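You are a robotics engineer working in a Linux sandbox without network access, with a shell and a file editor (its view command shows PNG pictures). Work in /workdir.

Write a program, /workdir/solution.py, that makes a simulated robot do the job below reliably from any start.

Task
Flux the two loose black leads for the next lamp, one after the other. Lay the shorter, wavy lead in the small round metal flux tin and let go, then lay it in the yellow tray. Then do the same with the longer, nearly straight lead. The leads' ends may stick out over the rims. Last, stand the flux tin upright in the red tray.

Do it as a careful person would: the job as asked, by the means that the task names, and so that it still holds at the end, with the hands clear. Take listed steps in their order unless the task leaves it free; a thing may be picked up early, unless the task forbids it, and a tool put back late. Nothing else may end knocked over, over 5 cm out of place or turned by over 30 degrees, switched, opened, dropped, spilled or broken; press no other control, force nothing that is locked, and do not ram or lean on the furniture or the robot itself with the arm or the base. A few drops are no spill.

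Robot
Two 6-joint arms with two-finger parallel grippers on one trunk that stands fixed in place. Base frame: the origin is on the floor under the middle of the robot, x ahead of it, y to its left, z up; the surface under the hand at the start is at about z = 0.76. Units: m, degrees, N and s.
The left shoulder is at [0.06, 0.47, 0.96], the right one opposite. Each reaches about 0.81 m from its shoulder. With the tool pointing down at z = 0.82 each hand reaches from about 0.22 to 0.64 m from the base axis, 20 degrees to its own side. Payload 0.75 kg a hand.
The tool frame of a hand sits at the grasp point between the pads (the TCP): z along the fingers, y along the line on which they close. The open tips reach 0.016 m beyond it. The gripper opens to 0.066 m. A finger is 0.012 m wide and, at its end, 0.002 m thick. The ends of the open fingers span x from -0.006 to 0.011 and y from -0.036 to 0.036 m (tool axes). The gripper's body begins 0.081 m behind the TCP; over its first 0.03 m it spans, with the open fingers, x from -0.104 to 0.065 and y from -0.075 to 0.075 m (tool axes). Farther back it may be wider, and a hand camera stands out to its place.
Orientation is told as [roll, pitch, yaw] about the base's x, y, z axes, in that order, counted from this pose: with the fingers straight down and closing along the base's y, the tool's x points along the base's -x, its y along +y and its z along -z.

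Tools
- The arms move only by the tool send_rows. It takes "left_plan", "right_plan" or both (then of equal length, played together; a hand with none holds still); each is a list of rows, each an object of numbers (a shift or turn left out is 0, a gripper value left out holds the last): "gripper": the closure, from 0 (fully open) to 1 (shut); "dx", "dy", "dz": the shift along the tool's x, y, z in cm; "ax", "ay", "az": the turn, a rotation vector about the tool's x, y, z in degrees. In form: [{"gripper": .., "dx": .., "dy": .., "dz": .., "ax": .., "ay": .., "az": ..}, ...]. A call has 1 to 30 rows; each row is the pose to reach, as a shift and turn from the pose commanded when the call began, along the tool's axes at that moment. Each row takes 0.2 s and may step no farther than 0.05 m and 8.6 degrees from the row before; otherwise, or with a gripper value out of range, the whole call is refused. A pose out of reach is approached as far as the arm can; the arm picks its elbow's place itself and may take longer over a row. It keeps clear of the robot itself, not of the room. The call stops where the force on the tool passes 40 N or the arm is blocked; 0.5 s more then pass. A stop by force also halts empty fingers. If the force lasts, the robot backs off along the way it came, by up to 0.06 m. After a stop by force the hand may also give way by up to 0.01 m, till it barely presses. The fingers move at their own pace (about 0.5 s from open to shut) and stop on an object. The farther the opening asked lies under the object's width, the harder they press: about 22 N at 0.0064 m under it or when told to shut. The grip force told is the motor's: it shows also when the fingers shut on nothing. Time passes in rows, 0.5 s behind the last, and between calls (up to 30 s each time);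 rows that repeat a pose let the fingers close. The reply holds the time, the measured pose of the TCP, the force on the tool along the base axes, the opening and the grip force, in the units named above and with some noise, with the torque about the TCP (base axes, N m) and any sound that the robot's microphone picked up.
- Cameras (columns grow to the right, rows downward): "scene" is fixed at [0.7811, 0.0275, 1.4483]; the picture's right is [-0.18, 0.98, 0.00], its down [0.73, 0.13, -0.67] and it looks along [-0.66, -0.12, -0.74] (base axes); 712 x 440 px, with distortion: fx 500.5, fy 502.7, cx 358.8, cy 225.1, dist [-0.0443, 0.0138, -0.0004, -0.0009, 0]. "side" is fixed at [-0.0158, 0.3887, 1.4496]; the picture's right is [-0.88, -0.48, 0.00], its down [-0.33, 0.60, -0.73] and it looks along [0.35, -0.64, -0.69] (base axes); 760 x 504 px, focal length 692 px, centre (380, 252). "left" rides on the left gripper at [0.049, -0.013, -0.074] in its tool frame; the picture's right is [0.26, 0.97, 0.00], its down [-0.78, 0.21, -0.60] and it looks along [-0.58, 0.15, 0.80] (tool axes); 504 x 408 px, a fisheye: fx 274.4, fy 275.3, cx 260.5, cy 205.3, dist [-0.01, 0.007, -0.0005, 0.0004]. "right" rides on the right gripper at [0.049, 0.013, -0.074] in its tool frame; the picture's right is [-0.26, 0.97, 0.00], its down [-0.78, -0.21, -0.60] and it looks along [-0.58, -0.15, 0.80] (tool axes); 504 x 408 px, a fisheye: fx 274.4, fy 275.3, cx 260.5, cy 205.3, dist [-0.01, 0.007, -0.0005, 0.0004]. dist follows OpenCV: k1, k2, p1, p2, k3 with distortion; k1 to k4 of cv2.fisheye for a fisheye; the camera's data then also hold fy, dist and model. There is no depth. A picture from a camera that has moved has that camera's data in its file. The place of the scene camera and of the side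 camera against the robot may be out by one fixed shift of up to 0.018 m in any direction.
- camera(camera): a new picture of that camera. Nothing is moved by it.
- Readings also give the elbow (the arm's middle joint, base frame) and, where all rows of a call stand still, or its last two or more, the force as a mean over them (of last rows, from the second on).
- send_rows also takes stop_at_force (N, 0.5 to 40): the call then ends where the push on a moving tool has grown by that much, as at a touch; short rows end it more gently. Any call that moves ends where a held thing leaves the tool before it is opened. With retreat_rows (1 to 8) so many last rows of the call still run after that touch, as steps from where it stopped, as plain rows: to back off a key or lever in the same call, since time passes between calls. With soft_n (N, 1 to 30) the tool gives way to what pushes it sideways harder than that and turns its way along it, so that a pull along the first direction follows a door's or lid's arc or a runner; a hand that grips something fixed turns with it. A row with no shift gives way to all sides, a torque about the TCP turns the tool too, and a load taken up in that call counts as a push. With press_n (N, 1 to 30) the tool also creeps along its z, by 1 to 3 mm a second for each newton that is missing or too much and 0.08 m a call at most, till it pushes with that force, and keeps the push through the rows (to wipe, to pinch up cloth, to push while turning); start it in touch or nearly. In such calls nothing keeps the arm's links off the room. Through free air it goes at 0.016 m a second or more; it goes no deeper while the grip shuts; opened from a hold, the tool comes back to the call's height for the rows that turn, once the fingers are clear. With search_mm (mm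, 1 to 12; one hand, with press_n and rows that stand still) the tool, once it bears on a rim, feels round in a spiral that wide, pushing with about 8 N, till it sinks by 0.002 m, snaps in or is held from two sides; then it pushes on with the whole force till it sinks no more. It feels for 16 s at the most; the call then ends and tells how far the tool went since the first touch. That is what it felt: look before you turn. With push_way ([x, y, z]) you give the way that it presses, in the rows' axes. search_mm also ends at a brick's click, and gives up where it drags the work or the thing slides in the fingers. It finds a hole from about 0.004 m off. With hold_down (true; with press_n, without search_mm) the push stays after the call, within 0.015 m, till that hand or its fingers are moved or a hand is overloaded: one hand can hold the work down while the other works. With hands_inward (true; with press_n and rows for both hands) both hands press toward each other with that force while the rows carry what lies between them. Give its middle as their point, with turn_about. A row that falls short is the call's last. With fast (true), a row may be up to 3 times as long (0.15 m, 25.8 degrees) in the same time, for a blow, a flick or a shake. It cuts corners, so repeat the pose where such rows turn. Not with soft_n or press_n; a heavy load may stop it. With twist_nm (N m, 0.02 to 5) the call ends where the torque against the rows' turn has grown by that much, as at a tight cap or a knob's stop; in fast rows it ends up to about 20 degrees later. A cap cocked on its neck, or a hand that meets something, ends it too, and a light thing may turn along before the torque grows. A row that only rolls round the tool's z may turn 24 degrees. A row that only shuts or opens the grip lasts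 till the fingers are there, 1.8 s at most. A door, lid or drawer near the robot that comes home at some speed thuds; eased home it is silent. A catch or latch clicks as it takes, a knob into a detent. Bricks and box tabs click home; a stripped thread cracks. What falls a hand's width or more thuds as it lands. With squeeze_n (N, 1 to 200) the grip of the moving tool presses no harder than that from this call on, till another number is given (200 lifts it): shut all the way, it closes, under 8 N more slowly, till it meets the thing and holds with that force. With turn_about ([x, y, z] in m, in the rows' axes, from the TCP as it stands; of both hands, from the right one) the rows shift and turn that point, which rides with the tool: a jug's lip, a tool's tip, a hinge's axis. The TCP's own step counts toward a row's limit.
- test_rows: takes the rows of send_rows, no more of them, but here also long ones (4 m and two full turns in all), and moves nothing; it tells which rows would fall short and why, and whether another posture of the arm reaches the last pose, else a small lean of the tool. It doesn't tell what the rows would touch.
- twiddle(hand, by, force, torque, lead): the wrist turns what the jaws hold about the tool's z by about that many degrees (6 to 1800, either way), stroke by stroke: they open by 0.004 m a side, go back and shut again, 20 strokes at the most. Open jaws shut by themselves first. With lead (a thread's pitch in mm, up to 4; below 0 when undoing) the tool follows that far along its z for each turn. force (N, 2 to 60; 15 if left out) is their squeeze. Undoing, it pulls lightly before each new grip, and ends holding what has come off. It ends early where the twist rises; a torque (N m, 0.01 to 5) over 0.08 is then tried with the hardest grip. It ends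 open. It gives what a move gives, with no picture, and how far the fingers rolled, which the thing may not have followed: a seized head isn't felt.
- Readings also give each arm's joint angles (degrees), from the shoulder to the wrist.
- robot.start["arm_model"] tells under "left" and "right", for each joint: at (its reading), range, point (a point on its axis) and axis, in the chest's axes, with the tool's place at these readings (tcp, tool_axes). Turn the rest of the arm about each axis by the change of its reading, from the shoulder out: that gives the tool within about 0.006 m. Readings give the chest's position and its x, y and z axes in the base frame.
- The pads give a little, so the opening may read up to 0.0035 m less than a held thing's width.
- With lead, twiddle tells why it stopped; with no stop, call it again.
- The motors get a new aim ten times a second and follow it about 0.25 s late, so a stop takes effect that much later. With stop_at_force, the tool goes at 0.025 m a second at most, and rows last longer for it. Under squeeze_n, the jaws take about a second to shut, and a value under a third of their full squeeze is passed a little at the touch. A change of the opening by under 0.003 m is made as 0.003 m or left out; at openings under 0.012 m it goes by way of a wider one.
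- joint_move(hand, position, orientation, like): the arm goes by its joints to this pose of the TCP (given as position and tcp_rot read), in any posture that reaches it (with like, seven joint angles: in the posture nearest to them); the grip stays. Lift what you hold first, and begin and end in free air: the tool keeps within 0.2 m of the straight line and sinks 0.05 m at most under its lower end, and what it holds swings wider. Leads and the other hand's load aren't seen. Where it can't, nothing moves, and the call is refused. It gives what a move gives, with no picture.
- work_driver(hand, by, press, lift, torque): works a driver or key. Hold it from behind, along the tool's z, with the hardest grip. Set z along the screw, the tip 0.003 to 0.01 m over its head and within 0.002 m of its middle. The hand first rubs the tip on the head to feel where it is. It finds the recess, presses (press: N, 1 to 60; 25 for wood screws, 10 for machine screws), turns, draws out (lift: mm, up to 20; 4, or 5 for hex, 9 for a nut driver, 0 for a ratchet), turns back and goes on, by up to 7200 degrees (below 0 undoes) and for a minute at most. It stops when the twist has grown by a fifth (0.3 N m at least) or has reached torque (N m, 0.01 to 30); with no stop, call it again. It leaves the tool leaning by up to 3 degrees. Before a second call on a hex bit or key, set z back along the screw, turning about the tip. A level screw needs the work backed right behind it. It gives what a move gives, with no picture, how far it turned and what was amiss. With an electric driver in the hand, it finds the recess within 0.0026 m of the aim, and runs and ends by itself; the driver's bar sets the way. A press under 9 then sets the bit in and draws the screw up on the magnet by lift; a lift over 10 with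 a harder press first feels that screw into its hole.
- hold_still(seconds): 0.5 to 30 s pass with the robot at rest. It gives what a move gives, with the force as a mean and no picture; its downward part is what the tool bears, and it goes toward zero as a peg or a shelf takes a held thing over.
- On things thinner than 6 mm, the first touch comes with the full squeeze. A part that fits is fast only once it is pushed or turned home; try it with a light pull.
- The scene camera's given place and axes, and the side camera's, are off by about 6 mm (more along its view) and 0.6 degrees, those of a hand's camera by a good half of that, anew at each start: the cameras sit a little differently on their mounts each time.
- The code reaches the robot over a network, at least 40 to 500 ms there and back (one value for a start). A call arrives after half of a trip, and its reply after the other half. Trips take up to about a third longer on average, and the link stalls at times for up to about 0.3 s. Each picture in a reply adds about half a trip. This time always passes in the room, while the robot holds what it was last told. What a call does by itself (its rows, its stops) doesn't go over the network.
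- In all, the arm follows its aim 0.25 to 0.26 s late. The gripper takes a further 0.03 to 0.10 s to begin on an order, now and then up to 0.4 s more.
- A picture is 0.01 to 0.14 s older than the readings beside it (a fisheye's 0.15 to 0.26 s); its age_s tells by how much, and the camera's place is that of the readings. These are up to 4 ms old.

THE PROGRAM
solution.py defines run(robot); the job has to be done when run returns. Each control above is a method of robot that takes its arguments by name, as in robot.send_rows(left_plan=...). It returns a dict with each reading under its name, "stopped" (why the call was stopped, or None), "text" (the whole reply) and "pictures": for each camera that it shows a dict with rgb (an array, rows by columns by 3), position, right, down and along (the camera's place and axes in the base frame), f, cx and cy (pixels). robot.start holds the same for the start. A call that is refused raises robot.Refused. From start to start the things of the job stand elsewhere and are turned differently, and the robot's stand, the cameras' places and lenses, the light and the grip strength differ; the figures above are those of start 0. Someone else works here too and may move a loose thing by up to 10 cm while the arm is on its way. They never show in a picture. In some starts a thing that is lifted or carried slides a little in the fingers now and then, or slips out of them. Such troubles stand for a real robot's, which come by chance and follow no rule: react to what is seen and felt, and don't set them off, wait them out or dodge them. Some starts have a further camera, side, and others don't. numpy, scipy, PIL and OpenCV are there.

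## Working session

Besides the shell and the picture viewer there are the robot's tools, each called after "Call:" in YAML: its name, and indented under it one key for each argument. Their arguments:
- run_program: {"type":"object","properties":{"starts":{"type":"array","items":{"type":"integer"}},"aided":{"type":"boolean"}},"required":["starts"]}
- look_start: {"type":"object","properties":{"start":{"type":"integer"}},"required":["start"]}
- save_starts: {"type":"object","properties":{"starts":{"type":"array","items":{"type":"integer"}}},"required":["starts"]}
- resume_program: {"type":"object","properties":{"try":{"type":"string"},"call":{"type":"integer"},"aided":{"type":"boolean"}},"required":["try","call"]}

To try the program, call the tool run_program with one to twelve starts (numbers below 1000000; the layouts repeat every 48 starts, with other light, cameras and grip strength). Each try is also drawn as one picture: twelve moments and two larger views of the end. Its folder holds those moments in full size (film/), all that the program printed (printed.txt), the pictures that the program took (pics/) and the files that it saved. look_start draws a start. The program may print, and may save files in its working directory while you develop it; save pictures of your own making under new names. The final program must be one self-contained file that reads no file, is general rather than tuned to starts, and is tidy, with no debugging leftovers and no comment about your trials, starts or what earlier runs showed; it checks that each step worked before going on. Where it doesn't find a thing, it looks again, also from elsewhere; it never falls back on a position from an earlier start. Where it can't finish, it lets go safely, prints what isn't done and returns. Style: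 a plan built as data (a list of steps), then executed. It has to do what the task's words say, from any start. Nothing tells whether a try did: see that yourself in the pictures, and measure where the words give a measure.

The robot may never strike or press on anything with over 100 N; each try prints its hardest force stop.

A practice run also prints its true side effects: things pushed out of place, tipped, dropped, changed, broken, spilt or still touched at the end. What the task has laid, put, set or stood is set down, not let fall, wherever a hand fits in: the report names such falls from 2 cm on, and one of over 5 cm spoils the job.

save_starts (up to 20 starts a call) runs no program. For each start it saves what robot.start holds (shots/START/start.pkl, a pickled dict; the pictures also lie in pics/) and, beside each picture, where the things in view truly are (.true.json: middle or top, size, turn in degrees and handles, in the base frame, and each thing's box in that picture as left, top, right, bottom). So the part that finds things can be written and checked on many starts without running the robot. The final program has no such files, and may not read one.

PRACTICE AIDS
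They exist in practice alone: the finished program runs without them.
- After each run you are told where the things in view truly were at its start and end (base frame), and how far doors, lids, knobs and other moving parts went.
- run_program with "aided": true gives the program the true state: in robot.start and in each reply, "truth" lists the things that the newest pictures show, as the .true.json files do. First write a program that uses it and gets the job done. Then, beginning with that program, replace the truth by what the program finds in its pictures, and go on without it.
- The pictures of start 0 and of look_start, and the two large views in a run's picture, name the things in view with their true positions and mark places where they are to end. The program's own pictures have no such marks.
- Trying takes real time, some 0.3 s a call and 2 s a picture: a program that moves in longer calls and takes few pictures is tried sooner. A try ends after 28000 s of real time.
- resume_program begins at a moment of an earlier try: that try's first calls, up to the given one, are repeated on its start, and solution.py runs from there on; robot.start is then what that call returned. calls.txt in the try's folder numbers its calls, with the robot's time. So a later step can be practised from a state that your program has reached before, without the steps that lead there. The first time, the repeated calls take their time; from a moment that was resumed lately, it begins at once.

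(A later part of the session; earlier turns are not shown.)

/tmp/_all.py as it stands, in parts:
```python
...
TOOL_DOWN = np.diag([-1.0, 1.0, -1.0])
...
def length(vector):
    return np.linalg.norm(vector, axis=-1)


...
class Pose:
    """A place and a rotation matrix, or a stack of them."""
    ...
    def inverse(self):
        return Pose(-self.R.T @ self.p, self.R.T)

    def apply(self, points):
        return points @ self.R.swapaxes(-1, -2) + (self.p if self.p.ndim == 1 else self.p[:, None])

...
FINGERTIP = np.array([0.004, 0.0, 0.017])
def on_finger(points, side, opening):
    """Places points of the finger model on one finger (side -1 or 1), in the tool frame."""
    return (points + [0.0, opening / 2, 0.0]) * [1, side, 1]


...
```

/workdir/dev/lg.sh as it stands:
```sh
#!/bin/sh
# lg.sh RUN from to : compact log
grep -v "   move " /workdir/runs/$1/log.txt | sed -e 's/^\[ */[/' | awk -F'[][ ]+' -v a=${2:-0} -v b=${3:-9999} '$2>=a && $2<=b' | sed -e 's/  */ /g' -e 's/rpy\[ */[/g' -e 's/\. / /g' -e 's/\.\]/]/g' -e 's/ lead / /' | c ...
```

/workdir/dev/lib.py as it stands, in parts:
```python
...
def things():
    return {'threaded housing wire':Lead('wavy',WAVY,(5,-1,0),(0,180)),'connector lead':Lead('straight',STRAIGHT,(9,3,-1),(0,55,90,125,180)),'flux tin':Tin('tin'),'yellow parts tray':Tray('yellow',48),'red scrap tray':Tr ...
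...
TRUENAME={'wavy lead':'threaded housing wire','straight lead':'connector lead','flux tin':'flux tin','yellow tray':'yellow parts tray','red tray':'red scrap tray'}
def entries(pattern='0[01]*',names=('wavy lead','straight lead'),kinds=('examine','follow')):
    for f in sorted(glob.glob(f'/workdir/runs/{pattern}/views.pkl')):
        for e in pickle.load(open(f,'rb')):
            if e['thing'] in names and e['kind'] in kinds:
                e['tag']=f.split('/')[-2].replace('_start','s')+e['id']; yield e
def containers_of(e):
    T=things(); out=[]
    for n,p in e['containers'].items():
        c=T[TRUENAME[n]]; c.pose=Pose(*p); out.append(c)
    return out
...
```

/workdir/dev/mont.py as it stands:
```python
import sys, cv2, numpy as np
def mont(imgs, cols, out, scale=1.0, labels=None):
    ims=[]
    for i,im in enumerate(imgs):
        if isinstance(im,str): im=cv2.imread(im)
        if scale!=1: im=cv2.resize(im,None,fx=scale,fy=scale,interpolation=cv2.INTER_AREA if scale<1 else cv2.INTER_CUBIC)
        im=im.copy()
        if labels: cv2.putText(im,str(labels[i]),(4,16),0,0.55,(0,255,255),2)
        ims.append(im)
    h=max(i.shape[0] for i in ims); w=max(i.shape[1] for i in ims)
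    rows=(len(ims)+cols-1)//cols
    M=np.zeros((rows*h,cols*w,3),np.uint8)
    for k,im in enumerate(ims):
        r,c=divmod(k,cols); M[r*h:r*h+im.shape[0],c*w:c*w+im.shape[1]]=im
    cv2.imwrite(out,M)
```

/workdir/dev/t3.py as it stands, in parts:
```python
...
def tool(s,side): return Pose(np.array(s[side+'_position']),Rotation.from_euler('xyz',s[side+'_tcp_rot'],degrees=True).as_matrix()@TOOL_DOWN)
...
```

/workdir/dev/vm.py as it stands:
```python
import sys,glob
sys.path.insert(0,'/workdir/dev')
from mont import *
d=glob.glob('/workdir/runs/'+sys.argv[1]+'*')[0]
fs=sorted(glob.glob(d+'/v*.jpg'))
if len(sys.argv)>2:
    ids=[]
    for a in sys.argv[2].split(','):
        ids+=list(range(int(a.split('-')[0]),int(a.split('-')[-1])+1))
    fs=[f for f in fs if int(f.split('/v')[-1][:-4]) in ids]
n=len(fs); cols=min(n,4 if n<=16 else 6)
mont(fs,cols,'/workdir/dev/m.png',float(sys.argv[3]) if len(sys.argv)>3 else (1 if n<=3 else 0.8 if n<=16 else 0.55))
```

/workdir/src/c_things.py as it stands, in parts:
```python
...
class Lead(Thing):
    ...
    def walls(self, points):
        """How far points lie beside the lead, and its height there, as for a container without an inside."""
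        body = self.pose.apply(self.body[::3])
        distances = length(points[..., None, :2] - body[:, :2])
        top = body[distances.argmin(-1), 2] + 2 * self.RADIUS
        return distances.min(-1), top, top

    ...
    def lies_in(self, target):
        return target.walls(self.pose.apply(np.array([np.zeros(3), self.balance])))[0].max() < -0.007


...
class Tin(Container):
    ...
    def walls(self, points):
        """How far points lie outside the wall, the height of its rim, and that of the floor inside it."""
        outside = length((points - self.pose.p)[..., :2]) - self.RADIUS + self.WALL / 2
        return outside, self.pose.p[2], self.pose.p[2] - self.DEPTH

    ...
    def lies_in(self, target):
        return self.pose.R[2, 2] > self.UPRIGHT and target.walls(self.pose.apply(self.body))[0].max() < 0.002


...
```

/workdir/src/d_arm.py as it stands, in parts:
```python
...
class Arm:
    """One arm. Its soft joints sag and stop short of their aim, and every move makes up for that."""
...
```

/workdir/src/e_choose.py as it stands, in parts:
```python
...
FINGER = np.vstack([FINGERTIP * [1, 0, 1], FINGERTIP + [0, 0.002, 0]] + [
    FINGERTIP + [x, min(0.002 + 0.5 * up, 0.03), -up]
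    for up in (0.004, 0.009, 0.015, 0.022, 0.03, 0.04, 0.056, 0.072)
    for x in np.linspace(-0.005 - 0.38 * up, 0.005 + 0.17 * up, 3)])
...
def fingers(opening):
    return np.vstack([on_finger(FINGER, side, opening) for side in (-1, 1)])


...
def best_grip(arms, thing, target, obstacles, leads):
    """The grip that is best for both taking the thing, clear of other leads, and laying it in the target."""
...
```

View /workdir/dev/m.png

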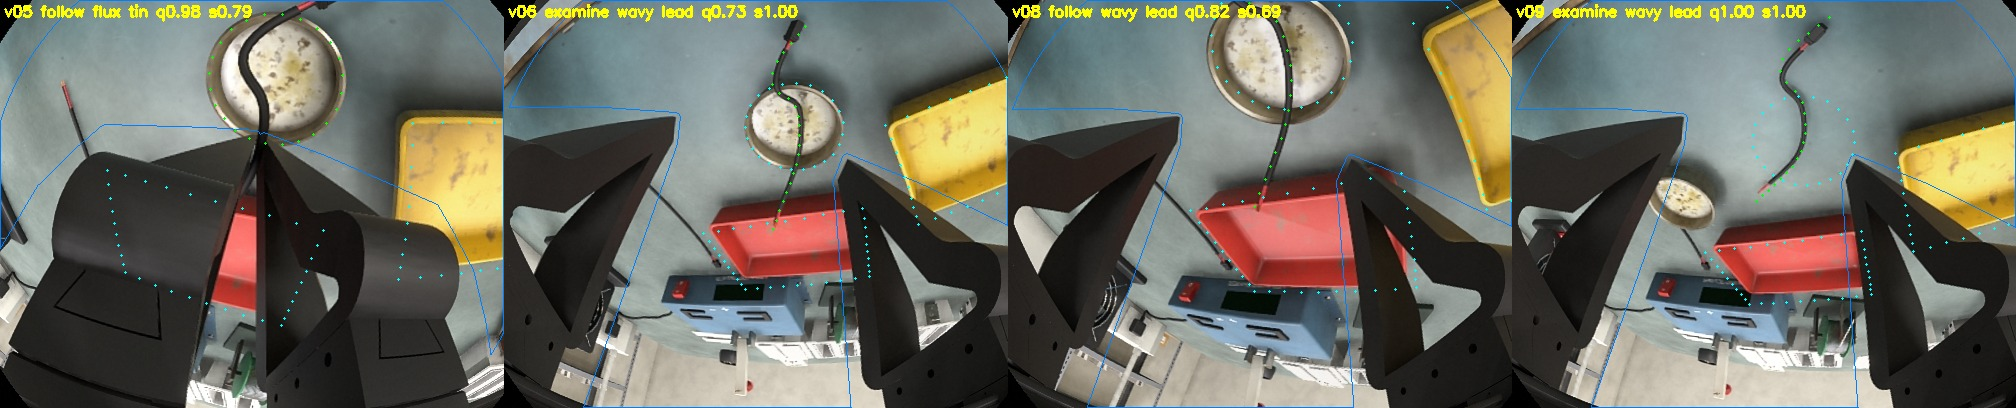

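```bash
cd /workdir/dev && cat lib.py | head -60; ls *.py; cat t21.py | head -50; cat audit.py
```

```text
import glob,sys
sys.path.insert(0,'/workdir/dev')
import cam as C
from mont import mont
_src=''.join(open(f).read() for f in sorted(glob.glob('/workdir/src/[a-y]_*.py')))
open('/tmp/_all.py','w').write(_src)
exec(compile(_src,'/tmp/_all.py','exec'))
np.set_printoptions(suppress=True,linewidth=200,precision=4)
WAVY=[[-70.3,1.0,2.9],[-59.1,-3.4,0.8],[-46.6,-8.2,-0.9],[-29.9,-12.7,-1.2],[-15.7,-13.4,-1.0],[-1.8,-10.7,0.2],[11.9,-4.8,1.4],[19.7,1.9,0.8],[22.9,9.6,-0.8],[28.4,15.1,-1.4],[40.5,14.5,-1.3],[51.1,9.9,1.2],[57.4,6.8,3.1],[67.6,1.0,5.0]]
STRAIGHT=[[-89.5,-4.1,-0.6],[-66.9,-1.1,-0.8],[-37.2,2.3,-1.0],[-11.4,3.7,-1.1],[14.2,3.7,-1.2],[40.6,2.1,-1.1],[63.2,-0.6,-0.3],[73.3,-1.9,0.3],[89.5,-4.1,1.1]]
def things():
    return {'threaded housing wire':Lead('wavy',WAVY,(5,-1,0),(0,180)),'connector lead':Lead('straight',STRAIGHT,(9,3,-1),(0,55,90,125,180)),'flux tin':Tin('tin'),'yellow parts tray':Tray('yellow',48),'red scrap tray':Tray('red',2)}
YOFF={'threaded housing wire':-3.7,'connector lead':166,'flux tin':0,'yellow parts tray':0,'red scrap tray':0}
def draw(im,view,thing,pose,col=(0,255,0),s=1):
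    if isinstance(thing,Tray):
        pts=np.array([[1,1],[1,-1],[-1,-1],[-1,1],[1,1]])*thing.HALF; pts=np.c_[pts,np.zeros(5)]
        pts=np.vstack([np.linspace(a,b,10) for a,b in zip(pts,pts[1:])])
    elif isinstance(thing,Tin): pts=thing.body[:48]
    else: pts=thing.body[::2]
    for p in view.project(pose.apply(pts)):
        if np.all(abs(p)<5000): cv2.circle(im,(int(round(p[0]*s+(s-1)/2)),int(round(p[1]*s+(s-1)/2))),1,col,-1)
def unpack(d):
    lens=dict(d['lens']); lens['rgb']=cv2.imdecode(d['png'],1)
    v=View(lens); v.eye=d['eye']; v.clear=np.unpackbits(d['clear'])[:v.clear.size].reshape(v.clear.shape).astype(np.float32); return v
def tin_crop(v,tin,pose,label,size=210,half=0.052):
    u=v.project(pose.p[None]-0.008*UP)[0]; r=half/v.pixel_size(pose.p); s=size/(2*r)
    M=np.array([[s,0,size/2-s*u[0]],[0,s,size/2-s*u[1]]])
    im=cv2.warpAffine(np.ascontiguousarray(np.asarray(v.lens['rgb'])[:,:,::-1]),M,(size,size),flags=cv2.INTER_CUBIC)
    for (pts,_),col in zip(tin.rings(v,pose),((255,0,255),(0,255,0))):
        for p in v.project(pts[::2]):
            q=M@np.r_[p,1]
            if np.all(abs(q)<5000): cv2.circle(im,(int(round(q[0])),int(round(q[1]))),1,col,-1)
    cv2.putText(im,label,(2,12),0,0.42,(0,255,255),1); return im
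import pickle
TRUENAME={'wavy lead':'threaded housing wire','straight lead':'connector lead','flux tin':'flux tin','yellow tray':'yellow parts tray','red tray':'red scrap tray'}
def entries(pattern='0[01]*',names=('wavy lead','straight lead'),kinds=('examine','follow')):
    for f in sorted(glob.glob(f'/workdir/runs/{pattern}/views.pkl')):
        for e in pickle.load(open(f,'rb')):
            if e['thing'] in names and e['kind'] in kinds:
                e['tag']=f.split('/')[-2].replace('_start','s')+e['id']; yield e
def containers_of(e):
    T=things(); out=[]
    for n,p in e['containers'].items():
        c=T[TRUENAME[n]]; c.pose=Pose(*p); out.append(c)
    return out
def correct(e,pose):
    t=e['truth'].get(TRUENAME[e['thing']])
    if t is None: return False
    ye=min(abs(wrap(heading(pose.R[:,0])-t['yaw']-s*YOFF[TRUENAME[e['thing']]],180)) for s in (1,-1))
    return bool(length(pose.p[:2]-t['centre'][:2])<0.024 and ye<16)
an1.py
arm0.py
audit.py
cam.py
ed.py
exp.py
fitfinger.py
fitfinger2.py
fitfinger3.py
kin.py
leadfit.py
leadview.py
lib.py
mont.py
stress.py
t1.py
t10.py
t11.py
t12.py
t13.py
t14.py
t15.py
t16.py
t17.py
t18.py
t19.py
t2.py
t20.py
t21.py
t22.py
t23.py
t24.py
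t25.py
t26.py
t27.py
t3.py
t4.py
t5.py
t6.py
t7.py
t8.py
t9.py
tincrops.py
vm.py
from lib import *
T=things(); ims=[]; tags=sys.argv[1].split(',')
for e in entries('0[01]*',kinds=('examine',)):
    if e['tag'] not in tags: continue
    th=T[TRUENAME[e['thing']]]; th.pose=Pose(*e['before']); views=[unpack(v) for v in e['views']]; cs=containers_of(e)
    s=th.examine(views,cs); t=e['truth'].get(TRUENAME[e['thing']])
    print(e['tag'],'%.2f'%s.quality,(s.pose.p*1000).round(0),Rotation.from_matrix(s.pose.R).as_euler('xyz',degrees=True).round(0),t and (t['centre'],t['yaw'],t['tilt'],t['foot_top_z']))
    im=np.ascontiguousarray(views[0].lens['rgb'][:,:,::-1]); draw(im,views[0],th,s.pose); cv2.putText(im,e['tag'],(4,16),0,0.6,(0,255,255),2); ims.append(im)
cv2.imwrite('m.png',np.hstack(ims))
import sys,glob,pickle,re,numpy as np
N={'wavy lead':'threaded housing wire','straight lead':'connector lead','flux tin':'flux tin','yellow tray':'yellow parts tray','red tray':'red scrap tray'}
for d in sorted(glob.glob('/workdir/runs/'+sys.argv[1]+'*')):
    V={e['id']:e for e in pickle.load(open(d+'/views.pkl','rb'))}
    out=[]; last={}; known={}; step=None; ev=''
    for line in open(d+'/log.txt'):
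        m=re.search(r'STEP the (\w+).* into the (\w+)',line)
        if m: step=m.groups(); out.append(f'\n  {step[0][0]}>{step[1][0]}:')
        if ' take ' in line: out.append('T'+line.split(' take ')[1][0])
        if ' lay ' in line: out.append('L')
        if 'FAILED' in line: out.append('!'+line.split('FAILED')[1].strip().replace('the ','').replace(' lead','')[:22]+'!')
        if 'thud' in line: out.append('THUD')
        m=re.search(r'(v\d+) (examine|follow) (\w+ \w+) q(\S+)',line)
        if m:
            t=V[m[1]]['truth']
            if float(m[4])<0.75: out.append(f'{m[1]}q{m[4]}')
            for n in ('flux tin','yellow tray','red tray'):
                if N[n] in t:
                    c=np.array(t[N[n]]['centre'])
                    if n in last and np.linalg.norm(c-last[n])>0.0045 and not (n=='flux tin' and step[0]=='flux'): out.append(f'[{m[1]} {n[0]} moved {np.linalg.norm(c-last[n])*1000:.0f}]')
                    last[n]=c
            known.update(t)
        if 'result True' in line and known:
            a=known.get({'wavy':N['wavy lead'],'straight':N['straight lead'],'flux':'flux tin'}[step[0]]); b=known.get({'flux':'flux tin','yellow':N['yellow tray'],'red':N['red tray']}[step[1]])
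            if a and b: out.append(f"ok d{np.linalg.norm(np.subtract(a['centre'],b['centre'])[:2])*1000:.0f} z{a['centre'][2]*1000-760:.0f}({a['foot_top_z'][0]*1000-760:.0f}..{a['foot_top_z'][1]*1000-760:.0f})")
    s=' '.join(out); parts=s.split('\n')
    print(d.split('/')[-1],'|'.join(p.strip() for p in parts[1:]))
```

```bash
cd /workdir/dev && cat > t28.py <<'EOF'
# replay grip choice for leads lying in a container: distance of the fingertips from the walls
from lib import *
class FakeRobot: pass
def fake_arm(side, pose=None):
    a=Arm.__new__(Arm); a.side=side; o=1 if side=='left' else -1
    a.shoulder=np.array([0.06,0.47*o,0.96]); a.pose=pose or Pose(np.array([0.3,0.35*o,1.0]),TOOL_DOWN); return a
def wallgap(points,cs):
    g=np.inf
    for c in cs:
        o,rim,_=c.walls(points); g=np.minimum(g,np.hypot(o,np.maximum(points[...,2]-rim,0)))
    return g.min(-1)
if __name__=='__main__':
    T=things(); arms=[fake_arm('left'),fake_arm('right')]
    for e in entries(sys.argv[1],kinds=('examine',)):
        if len(sys.argv)>2 and e['tag'] not in sys.argv[2].split(','): continue
        th=T[TRUENAME[e['thing']]]; th.pose=Pose(*e['after']); cs=containers_of(e)
        tin=[c for c in cs if isinstance(c,Tin)]; yel=[c for c in cs if c.name=='yellow']
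        if not tin or not yel or not th.lies_in(tin[0]): continue
        g=best_grip(arms,th,yel[0],cs,[])
        if g.arm is None: print(e['tag'],'none'); continue
        tips=g.tool.apply(np.vstack([on_finger(FINGER[:5],s,o) for s in (-1,1) for o in (0,g.opening/2,g.opening)]))
        tip=g.tool.apply(FINGERTIP); loc=th.pose.inverse().apply(tip)
        d=length(th.body-loc); 
        print(e['tag'],th.name,g.arm.side[0],'cost %.1f'%g.cost,'open',g.opening,'gr',int(g.grounded),'r %.0f'%(1000*length((tip-tin[0].pose.p)[:2])),'tipz %.0f'%(tip[2]*1000),'bite %.1f'%(d.min()*1000),'gap %.1f'%(1000*wallgap(tips,cs)),'all %.1f'%(1000*wallgap(g.tool.apply(fingers(g.opening)),cs)),'anchor',(loc*1000).round(0),'lean %.0f'%np.degrees(np.arccos(-g.tool.R[2,2])))
EOF
time python t28.py '01[2-6]*'
```

```text
012s10v07 wavy l cost 21.2 open 0.022 gr 0 r 35 tipz 782 bite 7.6 gap 1.6 all 2.1 anchor [-31. -17.  -7.] lean 20
012s10v09 wavy l cost 19.5 open 0.022 gr 0 r 37 tipz 782 bite 7.7 gap 0.8 all 0.8 anchor [-31. -16.  -8.] lean 12
012s10v18 straight l cost 24.2 open 0.022 gr 0 r 11 tipz 780 bite 8.0 gap 8.6 all 7.6 anchor [10. -3.  3.] lean 20
012s10v19 straight l cost 24.1 open 0.022 gr 0 r 13 tipz 779 bite 8.0 gap 6.6 all 5.3 anchor [ 9. -4. -1.] lean 17
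012s12v05 wavy l cost 21.0 open 0.022 gr 0 r 25 tipz 784 bite 7.2 gap 0.5 all 4.3 anchor [-17. -17.  -7.] lean 7
012s12v07 wavy l cost 21.1 open 0.022 gr 0 r 34 tipz 783 bite 6.3 gap 0.7 all 2.3 anchor [-31. -15.  -7.] lean 7
012s12v15 straight l cost 23.5 open 0.022 gr 0 r 6 tipz 778 bite 7.9 gap 10.5 all 10.4 anchor [-2. -4. -3.] lean 12
012s12v16 straight l cost 22.8 open 0.022 gr 0 r 2 tipz 778 bite 7.9 gap 12.5 all 9.9 anchor [ 7. -4. -1.] lean 10
012s18v07 wavy l cost 16.5 open 0.022 gr 0 r 15 tipz 777 bite 5.7 gap 0.3 all 0.3 anchor [ 12. -10.  -3.] lean 7
012s18v09 wavy l cost 17.6 open 0.022 gr 0 r 14 tipz 775 bite 7.0 gap 1.8 all 1.8 anchor [  5. -15.  -3.] lean 17
012s18v18 straight l cost 22.2 open 0.022 gr 0 r 12 tipz 783 bite 8.0 gap 5.3 all 5.3 anchor [ 8. -3.  2.] lean 0
012s18v19 straight l cost 21.9 open 0.022 gr 0 r 12 tipz 778 bite 8.0 gap 3.5 all 3.5 anchor [ 9. -3.  2.] lean 0
012s22v06 wavy l cost 21.3 open 0.014 gr 0 r 13 tipz 775 bite 8.0 gap 4.7 all 1.4 anchor [  5. -12.  -6.] lean 12
012s22v14 straight l cost 26.1 open 0.022 gr 0 r 15 tipz 780 bite 7.7 gap 5.9 all 3.1 anchor [ 7. -4.  1.] lean 20
012s22v15 straight l cost 25.6 open 0.022 gr 0 r 8 tipz 783 bite 8.0 gap 12.4 all 10.5 anchor [ 9. -3. -4.] lean 20
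012s30v06 wavy l cost 18.8 open 0.022 gr 0 r 8 tipz 775 bite 5.7 gap 5.4 all 2.5 anchor [  6. -12.  -3.] lean 10
012s30v14 straight l cost 22.8 open 0.022 gr 0 r 1 tipz 781 bite 8.0 gap 14.0 all 11.2 anchor [-2. -4. -1.] lean 12
012s30v15 straight l cost 23.7 open 0.022 gr 0 r 11 tipz 779 bite 7.7 gap 7.4 all 6.3 anchor [ 7. -4. -1.] lean 12
012s33v07 wavy l cost 18.3 open 0.022 gr 0 r 14 tipz 778 bite 5.2 gap 0.0 all 0.0 anchor [  7. -12.  -2.] lean 12
012s33v16 straight l cost 24.3 open 0.022 gr 0 r 12 tipz 779 bite 8.0 gap 5.0 all 5.0 anchor [-10.  -4.  -2.] lean 12
012s33v17 straight l cost 23.6 open 0.022 gr 0 r 13 tipz 782 bite 7.8 gap 6.6 all 6.1 anchor [ 7. -3.  2.] lean 12
012s6v05 wavy r cost 14.1 open 0.022 gr 0 r 3 tipz 777 bite 7.9 gap 10.7 all 7.4 anchor [  3. -11.  -7.] lean 7
012s6v14 straight r cost 22.6 open 0.022 gr 0 r 9 tipz 785 bite 7.9 gap 8.4 all 8.4 anchor [ 8. -4. -1.] lean 0
012s6v16 straight r cost 22.7 open 0.022 gr 0 r 10 tipz 785 bite 7.9 gap 7.6 all 7.6 anchor [ 7. -4. -4.] lean 0
012s7v07 wavy l cost 16.3 open 0.022 gr 0 r 13 tipz 776 bite 7.8 gap 2.2 all 2.2 anchor [  1. -16.  -5.] lean 12
012s7v16 straight l cost 21.9 open 0.022 gr 0 r 8 tipz 780 bite 8.0 gap 8.6 all 8.6 anchor [10. -3.  2.] lean 7
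012s7v17 straight l cost 22.4 open 0.022 gr 0 r 14 tipz 780 bite 8.0 gap 4.5 all 4.5 anchor [ 6. -4. -3.] lean 7
013s10v07 wavy l cost 15.8 open 0.022 gr 0 r 4 tipz 775 bite 8.0 gap 9.6 all 0.2 anchor [  8. -10.  -6.] lean 17
013s10v09 wavy l cost 16.6 open 0.022 gr 0 r 4 tipz 775 bite 6.7 gap 9.6 all 1.0 anchor [  4. -11.  -5.] lean 17
013s10v17 straight l cost 23.6 open 0.022 gr 0 r 8 tipz 780 bite 8.0 gap 9.3 all 9.3 anchor [ 8. -4.  1.] lean 17
013s11v05 wavy r cost 18.4 open 0.022 gr 0 r 9 tipz 778 bite 8.0 gap 5.1 all 2.8 anchor [  4. -12.  -7.] lean 12
013s11v13 straight r cost 23.5 open 0.022 gr 0 r 5 tipz 782 bite 8.0 gap 12.7 all 11.9 anchor [ 9. -3. -5.] lean 12
013s13v06 wavy l cost 17.0 open 0.022 gr 0 r 7 tipz 774 bite 8.0 gap 6.3 all 3.1 anchor [  2. -15.  -6.] lean 7
013s13v15 straight l cost 22.9 open 0.022 gr 0 r 14 tipz 780 bite 8.0 gap 3.6 all 3.6 anchor [ 8. -4. -1.] lean 12
013s13v16 straight l cost 23.2 open 0.022 gr 0 r 14 tipz 778 bite 7.9 gap 3.0 all 2.8 anchor [ 8. -4.  1.] lean 10
013s14v06 wavy l cost 16.2 open 0.022 gr 0 r 9 tipz 776 bite 5.8 gap 4.9 all 1.7 anchor [  4. -12.  -4.] lean 7
013s14v17 straight l cost 21.6 open 0.022 gr 0 r 9 tipz 778 bite 7.9 gap 8.7 all 6.6 anchor [10. -2. -6.] lean 12
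013s14v18 straight l cost 22.1 open 0.022 gr 0 r 14 tipz 780 bite 8.0 gap 4.4 all 4.4 anchor [ 9. -3.  2.] lean 0
013s15v07 wavy l cost 21.4 open 0.022 gr 0 r 44 tipz 774 bite 8.0 gap 4.0 all 4.0 anchor [40. 11. -8.] lean 20
013s15v10 wavy l cost 29.1 open 0.022 gr 0 r 55 tipz 772 bite 7.7 gap 12.7 all 0.8 anchor [-44. -15.  -7.] lean 20
013s15v12 wavy l cost 19.4 open 0.022 gr 0 r 41 tipz 778 bite 7.8 gap 3.9 all 4.3 anchor [36. 10. -7.] lean 12
013s15v36 straight l cost 23.9 open 0.022 gr 0 r 7 tipz 777 bite 7.9 gap 7.4 all 6.3 anchor [10. -4. -0.] lean 10
013s15v37 straight l cost 23.8 open 0.022 gr 0 r 8 tipz 779 bite 7.9 gap 5.6 all 5.0 anchor [ 2. -4. -1.] lean 10
013s29v06 wavy l cost 15.7 open 0.022 gr 1 r 3 tipz 771 bite 8.0 gap 12.7 all 2.4 anchor [  5. -14.  -5.] lean 17
013s29v14 straight l cost 23.3 open 0.022 gr 0 r 12 tipz 782 bite 7.8 gap 5.2 all 5.2 anchor [15. -4.  0.] lean 10
013s29v15 straight l cost 25.1 open 0.022 gr 0 r 7 tipz 781 bite 7.8 gap 8.4 all 8.4 anchor [-13.  -4.   0.] lean 12
013s8v06 wavy l cost 16.9 open 0.022 gr 0 r 9 tipz 774 bite 8.0 gap 5.7 all 4.2 anchor [  5. -15.  -5.] lean 7
013s8v15 straight l cost 22.3 open 0.022 gr 0 r 17 tipz 781 bite 8.0 gap 2.8 all 2.8 anchor [20. -5. -1.] lean 0
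013s8v16 straight l cost 22.2 open 0.022 gr 0 r 18 tipz 780 bite 8.0 gap 1.3 all 1.3 anchor [20. -4.  2.] lean 0
013s9v07 wavy l cost 16.3 open 0.022 gr 0 r 9 tipz 776 bite 6.1 gap 4.3 all 0.7 anchor [  4. -11.  -5.] lean 7
013s9v15 straight l cost 22.7 open 0.022 gr 0 r 3 tipz 780 bite 8.0 gap 12.9 all 10.5 anchor [ 6. -4.  0.] lean 12
013s9v16 straight l cost 23.1 open 0.022 gr 0 r 1 tipz 779 bite 7.9 gap 12.8 all 9.4 anchor [ 2. -4. -4.] lean 12
014s16v05 wavy l cost 15.4 open 0.022 gr 0 r 5 tipz 772 bite 8.0 gap 8.5 all 1.5 anchor [  5. -14.  -5.] lean 7
014s16v06 wavy l cost 15.5 open 0.022 gr 0 r 6 tipz 774 bite 8.0 gap 7.8 all 3.7 anchor [  1. -14.  -6.] lean 7
014s16v09 wavy l cost 15.5 open 0.022 gr 0 r 7 tipz 774 bite 8.0 gap 6.7 all 3.2 anchor [  5. -13.  -6.] lean 7
014s16v11 wavy l cost 15.9 open 0.022 gr 0 r 8 tipz 773 bite 8.0 gap 6.2 all 3.6 anchor [  1. -15.  -6.] lean 0
014s16v25 straight l cost 22.3 open 0.022 gr 0 r 18 tipz 779 bite 8.0 gap 0.4 all 0.4 anchor [21. -4.  2.] lean 0
014s16v28 straight l cost 22.3 open 0.022 gr 0 r 21 tipz 780 bite 8.0 gap 1.2 all 1.2 anchor [24. -4.  1.] lean 0
014s16v29 straight l cost 22.2 open 0.022 gr 0 r 16 tipz 779 bite 8.0 gap 3.8 all 3.8 anchor [21. -4.  1.] lean 7
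014s17v06 wavy l cost 15.3 open 0.022 gr 0 r 10 tipz 779 bite 8.0 gap 3.8 all 1.7 anchor [  8. -11.  -6.] lean 12
014s17v07 wavy l cost 18.2 open 0.014 gr 0 r 10 tipz 773 bite 7.9 gap 7.6 all 2.3 anchor [  4. -13.  -6.] lean 12
014s17v10 wavy l cost 15.3 open 0.022 gr 0 r 4 tipz 772 bite 7.9 gap 9.6 all 2.9 anchor [  3. -14.  -6.] lean 12
014s17v12 wavy l cost 16.0 open 0.022 gr 0 r 5 tipz 778 bite 8.0 gap 9.3 all 7.1 anchor [  5. -13.  -6.] lean 10
014s17v23 straight l cost 23.3 open 0.022 gr 0 r 5 tipz 781 bite 8.0 gap 11.6 all 11.6 anchor [10. -4. -2.] lean 10
014s17v26 straight l cost 23.3 open 0.022 gr 0 r 2 tipz 780 bite 8.0 gap 12.1 all 10.3 anchor [ 6. -4. -3.] lean 10
014s17v27 straight l cost 22.8 open 0.022 gr 0 r 16 tipz 778 bite 8.0 gap 1.4 all 1.4 anchor [ 9. -3.  3.] lean 7
014s19v05 wavy l cost 18.7 open 0.022 gr 0 r 10 tipz 777 bite 7.9 gap 3.8 all 3.2 anchor [  6. -14.  -4.] lean 21
014s19v08 wavy l cost 18.6 open 0.022 gr 0 r 5 tipz 778 bite 7.9 gap 12.2 all 9.4 anchor [ 10. -11.  -5.] lean 21
014s19v10 wavy l cost 20.2 open 0.022 gr 0 r 7 tipz 774 bite 7.9 gap 7.7 all 4.9 anchor [  2. -14.  -6.] lean 12
014s19v21 straight l cost 25.9 open 0.022 gr 0 r 5 tipz 781 bite 7.7 gap 9.8 all 9.1 anchor [ 3. -4. -1.] lean 21
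014s19v24 straight l cost 24.7 open 0.022 gr 0 r 8 tipz 780 bite 8.0 gap 8.8 all 8.0 anchor [-2. -2. -6.] lean 20
014s19v25 straight l cost 23.9 open 0.022 gr 0 r 16 tipz 779 bite 8.0 gap 1.6 all 1.6 anchor [ 8. -4. -1.] lean 12
014s20v07 wavy l cost 15.9 open 0.022 gr 0 r 12 tipz 776 bite 8.0 gap 3.3 all 2.9 anchor [  5. -14.  -5.] lean 12
014s20v10 wavy l cost 15.5 open 0.022 gr 0 r 6 tipz 775 bite 8.0 gap 7.9 all 3.9 anchor [  9. -12.  -5.] lean 7
014s20v22 straight l cost 22.2 open 0.022 gr 0 r 7 tipz 781 bite 8.0 gap 9.3 all 9.0 anchor [ 8. -4. -3.] lean 0
014s20v25 straight l cost 22.2 open 0.022 gr 0 r 14 tipz 779 bite 8.0 gap 4.2 all 4.1 anchor [ 8. -4. -1.] lean 10
014s20v26 straight l cost 22.1 open 0.022 gr 0 r 15 tipz 778 bite 8.0 gap 3.6 all 3.6 anchor [ 9. -4.  1.] lean 0
014s23v05 wavy r cost 18.3 open 0.022 gr 0 r 24 tipz 782 bite 7.5 gap 0.4 all 5.1 anchor [ 8. -7. -6.] lean 12
014s23v08 wavy r cost 19.4 open 0.022 gr 0 r 7 tipz 773 bite 7.9 gap 7.0 all 4.0 anchor [  6. -14.  -5.] lean 10
014s23v21 straight r cost 25.4 open 0.022 gr 0 r 8 tipz 779 bite 8.0 gap 7.4 all 6.9 anchor [ 9. -4. -0.] lean 0
014s23v24 straight r cost 25.4 open 0.022 gr 0 r 6 tipz 779 bite 7.8 gap 8.7 all 7.1 anchor [ 7. -4. -0.] lean 10
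014s23v26 straight r cost 25.2 open 0.022 gr 0 r 12 tipz 778 bite 8.0 gap 5.3 all 4.8 anchor [ 5. -4.  2.] lean 0
014s24v06 wavy l cost 15.1 open 0.022 gr 0 r 2 tipz 774 bite 8.0 gap 12.7 all 6.8 anchor [  4. -12.  -7.] lean 7
014s24v07 wavy l cost 15.6 open 0.022 gr 0 r 2 tipz 775 bite 8.0 gap 13.8 all 4.8 anchor [  4. -11.  -7.] lean 17
014s24v10 wavy l cost 16.3 open 0.022 gr 0 r 9 tipz 776 bite 6.7 gap 4.9 all 1.7 anchor [  4. -11.  -5.] lean 7
014s24v12 wavy l cost 16.5 open 0.022 gr 0 r 9 tipz 776 bite 6.1 gap 3.9 all 0.3 anchor [  8. -11.  -4.] lean 7
014s24v28 straight l cost 25.2 open 0.022 gr 0 r 12 tipz 778 bite 8.0 gap 4.3 all 3.0 anchor [-18.  -4.  -1.] lean 10
014s24v31 straight l cost 23.9 open 0.022 gr 0 r 10 tipz 779 bite 8.0 gap 6.2 all 3.2 anchor [-10.  -4.   1.] lean 12
014s24v32 straight l cost 22.7 open 0.022 gr 0 r 11 tipz 779 bite 7.9 gap 4.8 all 4.2 anchor [ 7. -4. -4.] lean 10
015s14v06 wavy l cost 14.8 open 0.022 gr 0 r 9 tipz 774 bite 8.0 gap 5.6 all 2.8 anchor [  5. -13.  -6.] lean 0
015s14v17 straight l cost 22.8 open 0.022 gr 0 r 3 tipz 778 bite 8.0 gap 12.0 all 10.0 anchor [-7. -4.  0.] lean 7
015s14v18 straight l cost 22.4 open 0.022 gr 0 r 5 tipz 782 bite 8.0 gap 11.0 all 11.0 anchor [12. -4.  0.] lean 0
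015s29v06 wavy l cost 16.3 open 0.022 gr 1 r 2 tipz 771 bite 8.0 gap 13.2 all 2.3 anchor [  5. -14.  -5.] lean 17
015s29v14 straight l cost 23.0 open 0.022 gr 0 r 10 tipz 781 bite 7.8 gap 6.9 all 6.9 anchor [11. -4. -3.] lean 10
015s29v15 straight r cost 23.8 open 0.022 gr 0 r 12 tipz 779 bite 8.0 gap 5.6 all 3.9 anchor [ 8. -4. -2.] lean 10
015s29v17 straight l cost 23.1 open 0.022 gr 0 r 16 tipz 781 bite 7.8 gap 2.3 all 2.3 anchor [15. -3.  3.] lean 10
015s3v05 wavy r cost 22.9 open 0.022 gr 0 r 6 tipz 774 bite 8.0 gap 8.0 all 5.3 anchor [  5. -14.  -5.] lean 0
015s3v08 wavy r cost 22.2 open 0.022 gr 0 r 6 tipz 776 bite 8.0 gap 8.3 all 5.8 anchor [  6. -13.  -5.] lean 0
015s3v15 straight r cost 22.1 open 0.022 gr 0 r 6 tipz 779 bite 8.0 gap 10.6 all 9.1 anchor [10. 11. -4.] lean 0
015s32v05 wavy r cost 19.5 open 0.022 gr 0 r 5 tipz 786 bite 7.7 gap 8.8 all 8.8 anchor [ 7. -4. -6.] lean 12
015s32v17 none
016s15v07 wavy l cost 15.6 open 0.022 gr 0 r 15 tipz 785 bite 8.0 gap 2.2 all 2.2 anchor [ -0. -11.  -8.] lean 12
016s15v16 straight l cost 23.6 open 0.022 gr 0 r 11 tipz 778 bite 7.9 gap 3.8 all 3.8 anchor [-0. -4. -0.] lean 12
016s15v17 straight l cost 23.5 open 0.022 gr 0 r 8 tipz 778 bite 7.9 gap 5.8 all 2.6 anchor [ 6. -4. -3.] lean 12
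016s17v06 wavy l cost 15.4 open 0.022 gr 0 r 8 tipz 779 bite 8.0 gap 5.7 all 2.8 anchor [  8. -11.  -6.] lean 12
016s17v09 wavy l cost 15.5 open 0.022 gr 0 r 10 tipz 783 bite 8.0 gap 4.6 all 4.6 anchor [  9. -11.  -6.] lean 10
016s17v11 wavy l cost 16.1 open 0.022 gr 0 r 8 tipz 778 bite 8.0 gap 6.2 all 5.1 anchor [  5. -14.  -5.] lean 10
016s17v13 wavy l cost 18.3 open 0.022 gr 0 r 9 tipz 771 bite 8.0 gap 5.3 all 3.2 anchor [  4. -14.   7.] lean 12
016s17v21 straight l cost 23.0 open 0.022 gr 0 r 3 tipz 780 bite 8.0 gap 12.4 all 11.6 anchor [ 0. -4. -1.] lean 7
016s17v22 straight l cost 22.8 open 0.022 gr 0 r 13 tipz 779 bite 8.0 gap 5.1 all 5.1 anchor [ 9. -4.  2.] lean 7
016s24v06 wavy l cost 15.3 open 0.022 gr 0 r 8 tipz 775 bite 8.0 gap 6.3 all 3.1 anchor [  8. -12.  -6.] lean 7
016s24v17 straight l cost 17.4 open 0.022 gr 0 r 19 tipz 781 bite 8.0 gap 1.6 all 1.6 anchor [ 9. 11. -4.] lean 12
016s24v18 straight l cost 16.6 open 0.022 gr 0 r 9 tipz 779 bite 8.0 gap 7.8 all 5.8 anchor [ 8. 11.  2.] lean 7
016s25v05 wavy r cost 29.6 open 0.022 gr 0 r 3 tipz 774 bite 8.0 gap 10.8 all 4.5 anchor [  4. -12.  -7.] lean 7
016s25v13 straight r cost 31.5 open 0.022 gr 0 r 6 tipz 778 bite 8.0 gap 8.3 all 6.8 anchor [ 9. -3. -5.] lean 0
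016s26v06 wavy l cost 15.6 open 0.022 gr 0 r 9 tipz 777 bite 7.9 gap 4.3 all 2.5 anchor [  5. -13.  -6.] lean 12
016s26v14 straight l cost 22.0 open 0.022 gr 0 r 16 tipz 778 bite 8.0 gap 2.5 all 2.5 anchor [ 9. -3.  2.] lean 7
016s26v15 straight l cost 21.7 open 0.022 gr 0 r 9 tipz 778 bite 8.0 gap 6.9 all 6.9 anchor [ 9. -3. -4.] lean 7
016s27v06 wavy l cost 15.6 open 0.022 gr 0 r 5 tipz 775 bite 8.0 gap 8.3 all 4.3 anchor [  5. -13.  -6.] lean 7
016s27v15 straight l cost 22.4 open 0.022 gr 0 r 2 tipz 779 bite 8.0 gap 12.8 all 9.7 anchor [-3. -4.  1.] lean 7
016s27v16 straight l cost 22.8 open 0.022 gr 0 r 1 tipz 780 bite 8.0 gap 13.6 all 11.2 anchor [-6. -4. -1.] lean 7
016s28v06 wavy l cost 15.1 open 0.022 gr 0 r 5 tipz 773 bite 8.0 gap 9.2 all 4.5 anchor [ -0. -15.  -6.] lean 12
016s28v09 wavy l cost 14.8 open 0.022 gr 0 r 14 tipz 778 bite 7.9 gap 4.4 all 2.4 anchor [ 2. -8. -7.] lean 7
016s28v11 wavy l cost 14.3 open 0.022 gr 0 r 21 tipz 781 bite 7.9 gap 0.9 all 1.8 anchor [ 5. -7. -7.] lean 7
016s28v17 wavy l cost 14.7 open 0.022 gr 0 r 21 tipz 781 bite 7.4 gap 1.0 all 2.3 anchor [ 5. -7. -6.] lean 7
016s28v21 wavy l cost 14.8 open 0.022 gr 0 r 14 tipz 779 bite 7.8 gap 3.8 all 3.4 anchor [ -2. -10.  -8.] lean 7
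016s28v23 wavy l cost 14.6 open 0.022 gr 0 r 20 tipz 781 bite 7.5 gap 1.0 all 2.2 anchor [ 5. -7. -6.] lean 7
016s31v05 wavy l cost 19.7 open 0.022 gr 0 r 37 tipz 778 bite 7.9 gap 0.6 all 2.2 anchor [36. 11. -8.] lean 12
016s31v07 wavy l cost 19.2 open 0.022 gr 0 r 40 tipz 777 bite 7.9 gap 1.5 all 1.5 anchor [36. 10. -8.] lean 12
016s31v15 straight l cost 24.1 open 0.022 gr 0 r 35 tipz 780 bite 7.9 gap 1.6 all 2.6 anchor [27. -5.  1.] lean 10
016s31v16 straight l cost 23.4 open 0.022 gr 0 r 30 tipz 783 bite 7.6 gap 0.0 all 1.0 anchor [19. -3.  3.] lean 10
real	8m0.169s
user	7m48.424s
sys	0m9.000s
```

```bash
cd /workdir/dev && sh lg.sh 016_start17 38 125 170 | grep -v "thin\|grip 0.014\|grip 0.022"; python vm.py 016_start17 6,8,9,10,11,12,13,14 0.9
```

```text
[41 86.8] sink 11 touch=False tipz=784.5 812.3/5 810.6/5 808.6/5 806.8/6 804.6/5 801.7/6
[47 94.4] v06 examine wavy q0.88 s1.00 (282,-47,792.2) [29 27 115] d[-4 3 5] 1.2s TRUE [288 -42 786] yaw 121.0 tilt 0 z [0.76, 0.813]
[47 94.4] result True
[47 94.4] STEP the wavy into the yellow tray
[49 100.2] v07 examine yellow tray q0.93 s0.98 (458,74,788.0) [0 0 150] d[0 0 0] 0.2s TRUE [456 81 774] yaw -28.0 tilt 0 z [0.76, 0.788]
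[49 100.2] take left cost 16.3 (293,-43,796.8) [-17 -11 -50] open 0.022 grounded False anchor [ 4 -11 -7]
[51 107.8] v08 follow wavy q0.73 s1.00 (284,-46,792.1) [29 27 112] d[ 2 1 -0] 0.1s TRUE [288 -42 786] yaw 121.0 tilt 0 z [0.76, 0.813]
[58 116.5] sink 11 touch=False tipz=780.6 808.0/6 803.3/4 801.1/5 798.4/5 797.3/4
[59 118.1] grip 0.0 -> 0.0 push 4.2 z 797.1
[59 118.1] FAILED the wavy isn't in the fingers
[65 125.5] v09 examine wavy q0.85 s1.00 (280,-46,795.1) [19 29 115] d[-6 -1 3] 1.0s TRUE [288 -42 786] yaw 121.0 tilt 0 z [0.76, 0.813]
[65 125.5] take left cost 16.4 (295,-49,800.6) [-7 -10 -54] open 0.022 grounded False anchor [ -2 -14 -10]
[67 132.5] v10 follow wavy q0.72 s0.88 (279,-43,795.1) [19 29 114] d[-1 2 -0] 0.1s TRUE [288 -42 786] yaw 121.0 tilt 0 z [0.76, 0.813]
[75 142.1] sink 10 touch=False tipz=782.3 810.2/7 808.1/5 804.7/5 802.3/5 801.6/5 799.6/5
[76 143.7] grip 0.0 -> 0.0 push 5.9 z 798.7
[76 143.7] FAILED the wavy isn't in the fingers
[82 150.8] v11 examine wavy q0.91 s1.00 (284,-49,791.2) [36 28 117] d[ 6 -7 -2] 1.1s TRUE [288 -41 787] yaw 122.0 tilt 0 z [0.76, 0.814]
[82 150.8] take left cost 15.2 (287,-40,797.0) [-0 -10 -42] open 0.022 grounded False anchor [12 -9 -2]
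[84 158.3] v12 follow wavy q0.95 s1.00 (282,-51,791.1) [36 28 113] d[-2 -2 -0] 0.1s TRUE [288 -41 787] yaw 122.0 tilt 0 z [0.76, 0.814]
[92 167.9] sink 8 touch=False tipz=780.2 805.0/3 804.2/4 801.5/3 801.0/4 798.1/4 797.6/4
[93 169.5] grip 0.0 -> 0.0 push 4.0 z 797.3
[93 169.5] FAILED the wavy isn't in the fingers
[99 176.9] v13 examine wavy q0.94 s1.00 (295,-43,785.4) [140 19 147] d[11 8 -6] 1.2s TRUE [301 -26 781] yaw 135.0 tilt 0 z [0.763, 0.799]
[99 176.9] take left cost 29.8 (334,-71,808.3) [16 12 167] open 0.022 grounded False anchor [-57 -11 6]
[102 190.1] v14 follow wavy q0.85 s0.69 (299,-38,785.4) [140 19 146] d[ 4 5 -0] 0.1s TRUE [301 -26 781] yaw 135.0 tilt 0 z [0.763, 0.799]
[111 200.4] sink 10 touch=False tipz=792.5 818.6/6 816.1/5 814.6/5 812.8/6 810.4/7 809.2/6 807.7/5
[112 202.0] grip 0.0 -> 0.0025 push 4.9 z 807.0
[116 213.5] v15 follow yellow tray q0.90 s0.46 (458,76,788.0) [0 0 150] d[0 0 0] 0.2s TRUE [456 81 774] yaw -28.0 tilt 0 z [0.76, 0.788]
[123 223.8] sink 8 touch=False tipz=778.7 802.8/5 800.6/5 797.6/5 796.8/6 796.3/7 795.2/8
```

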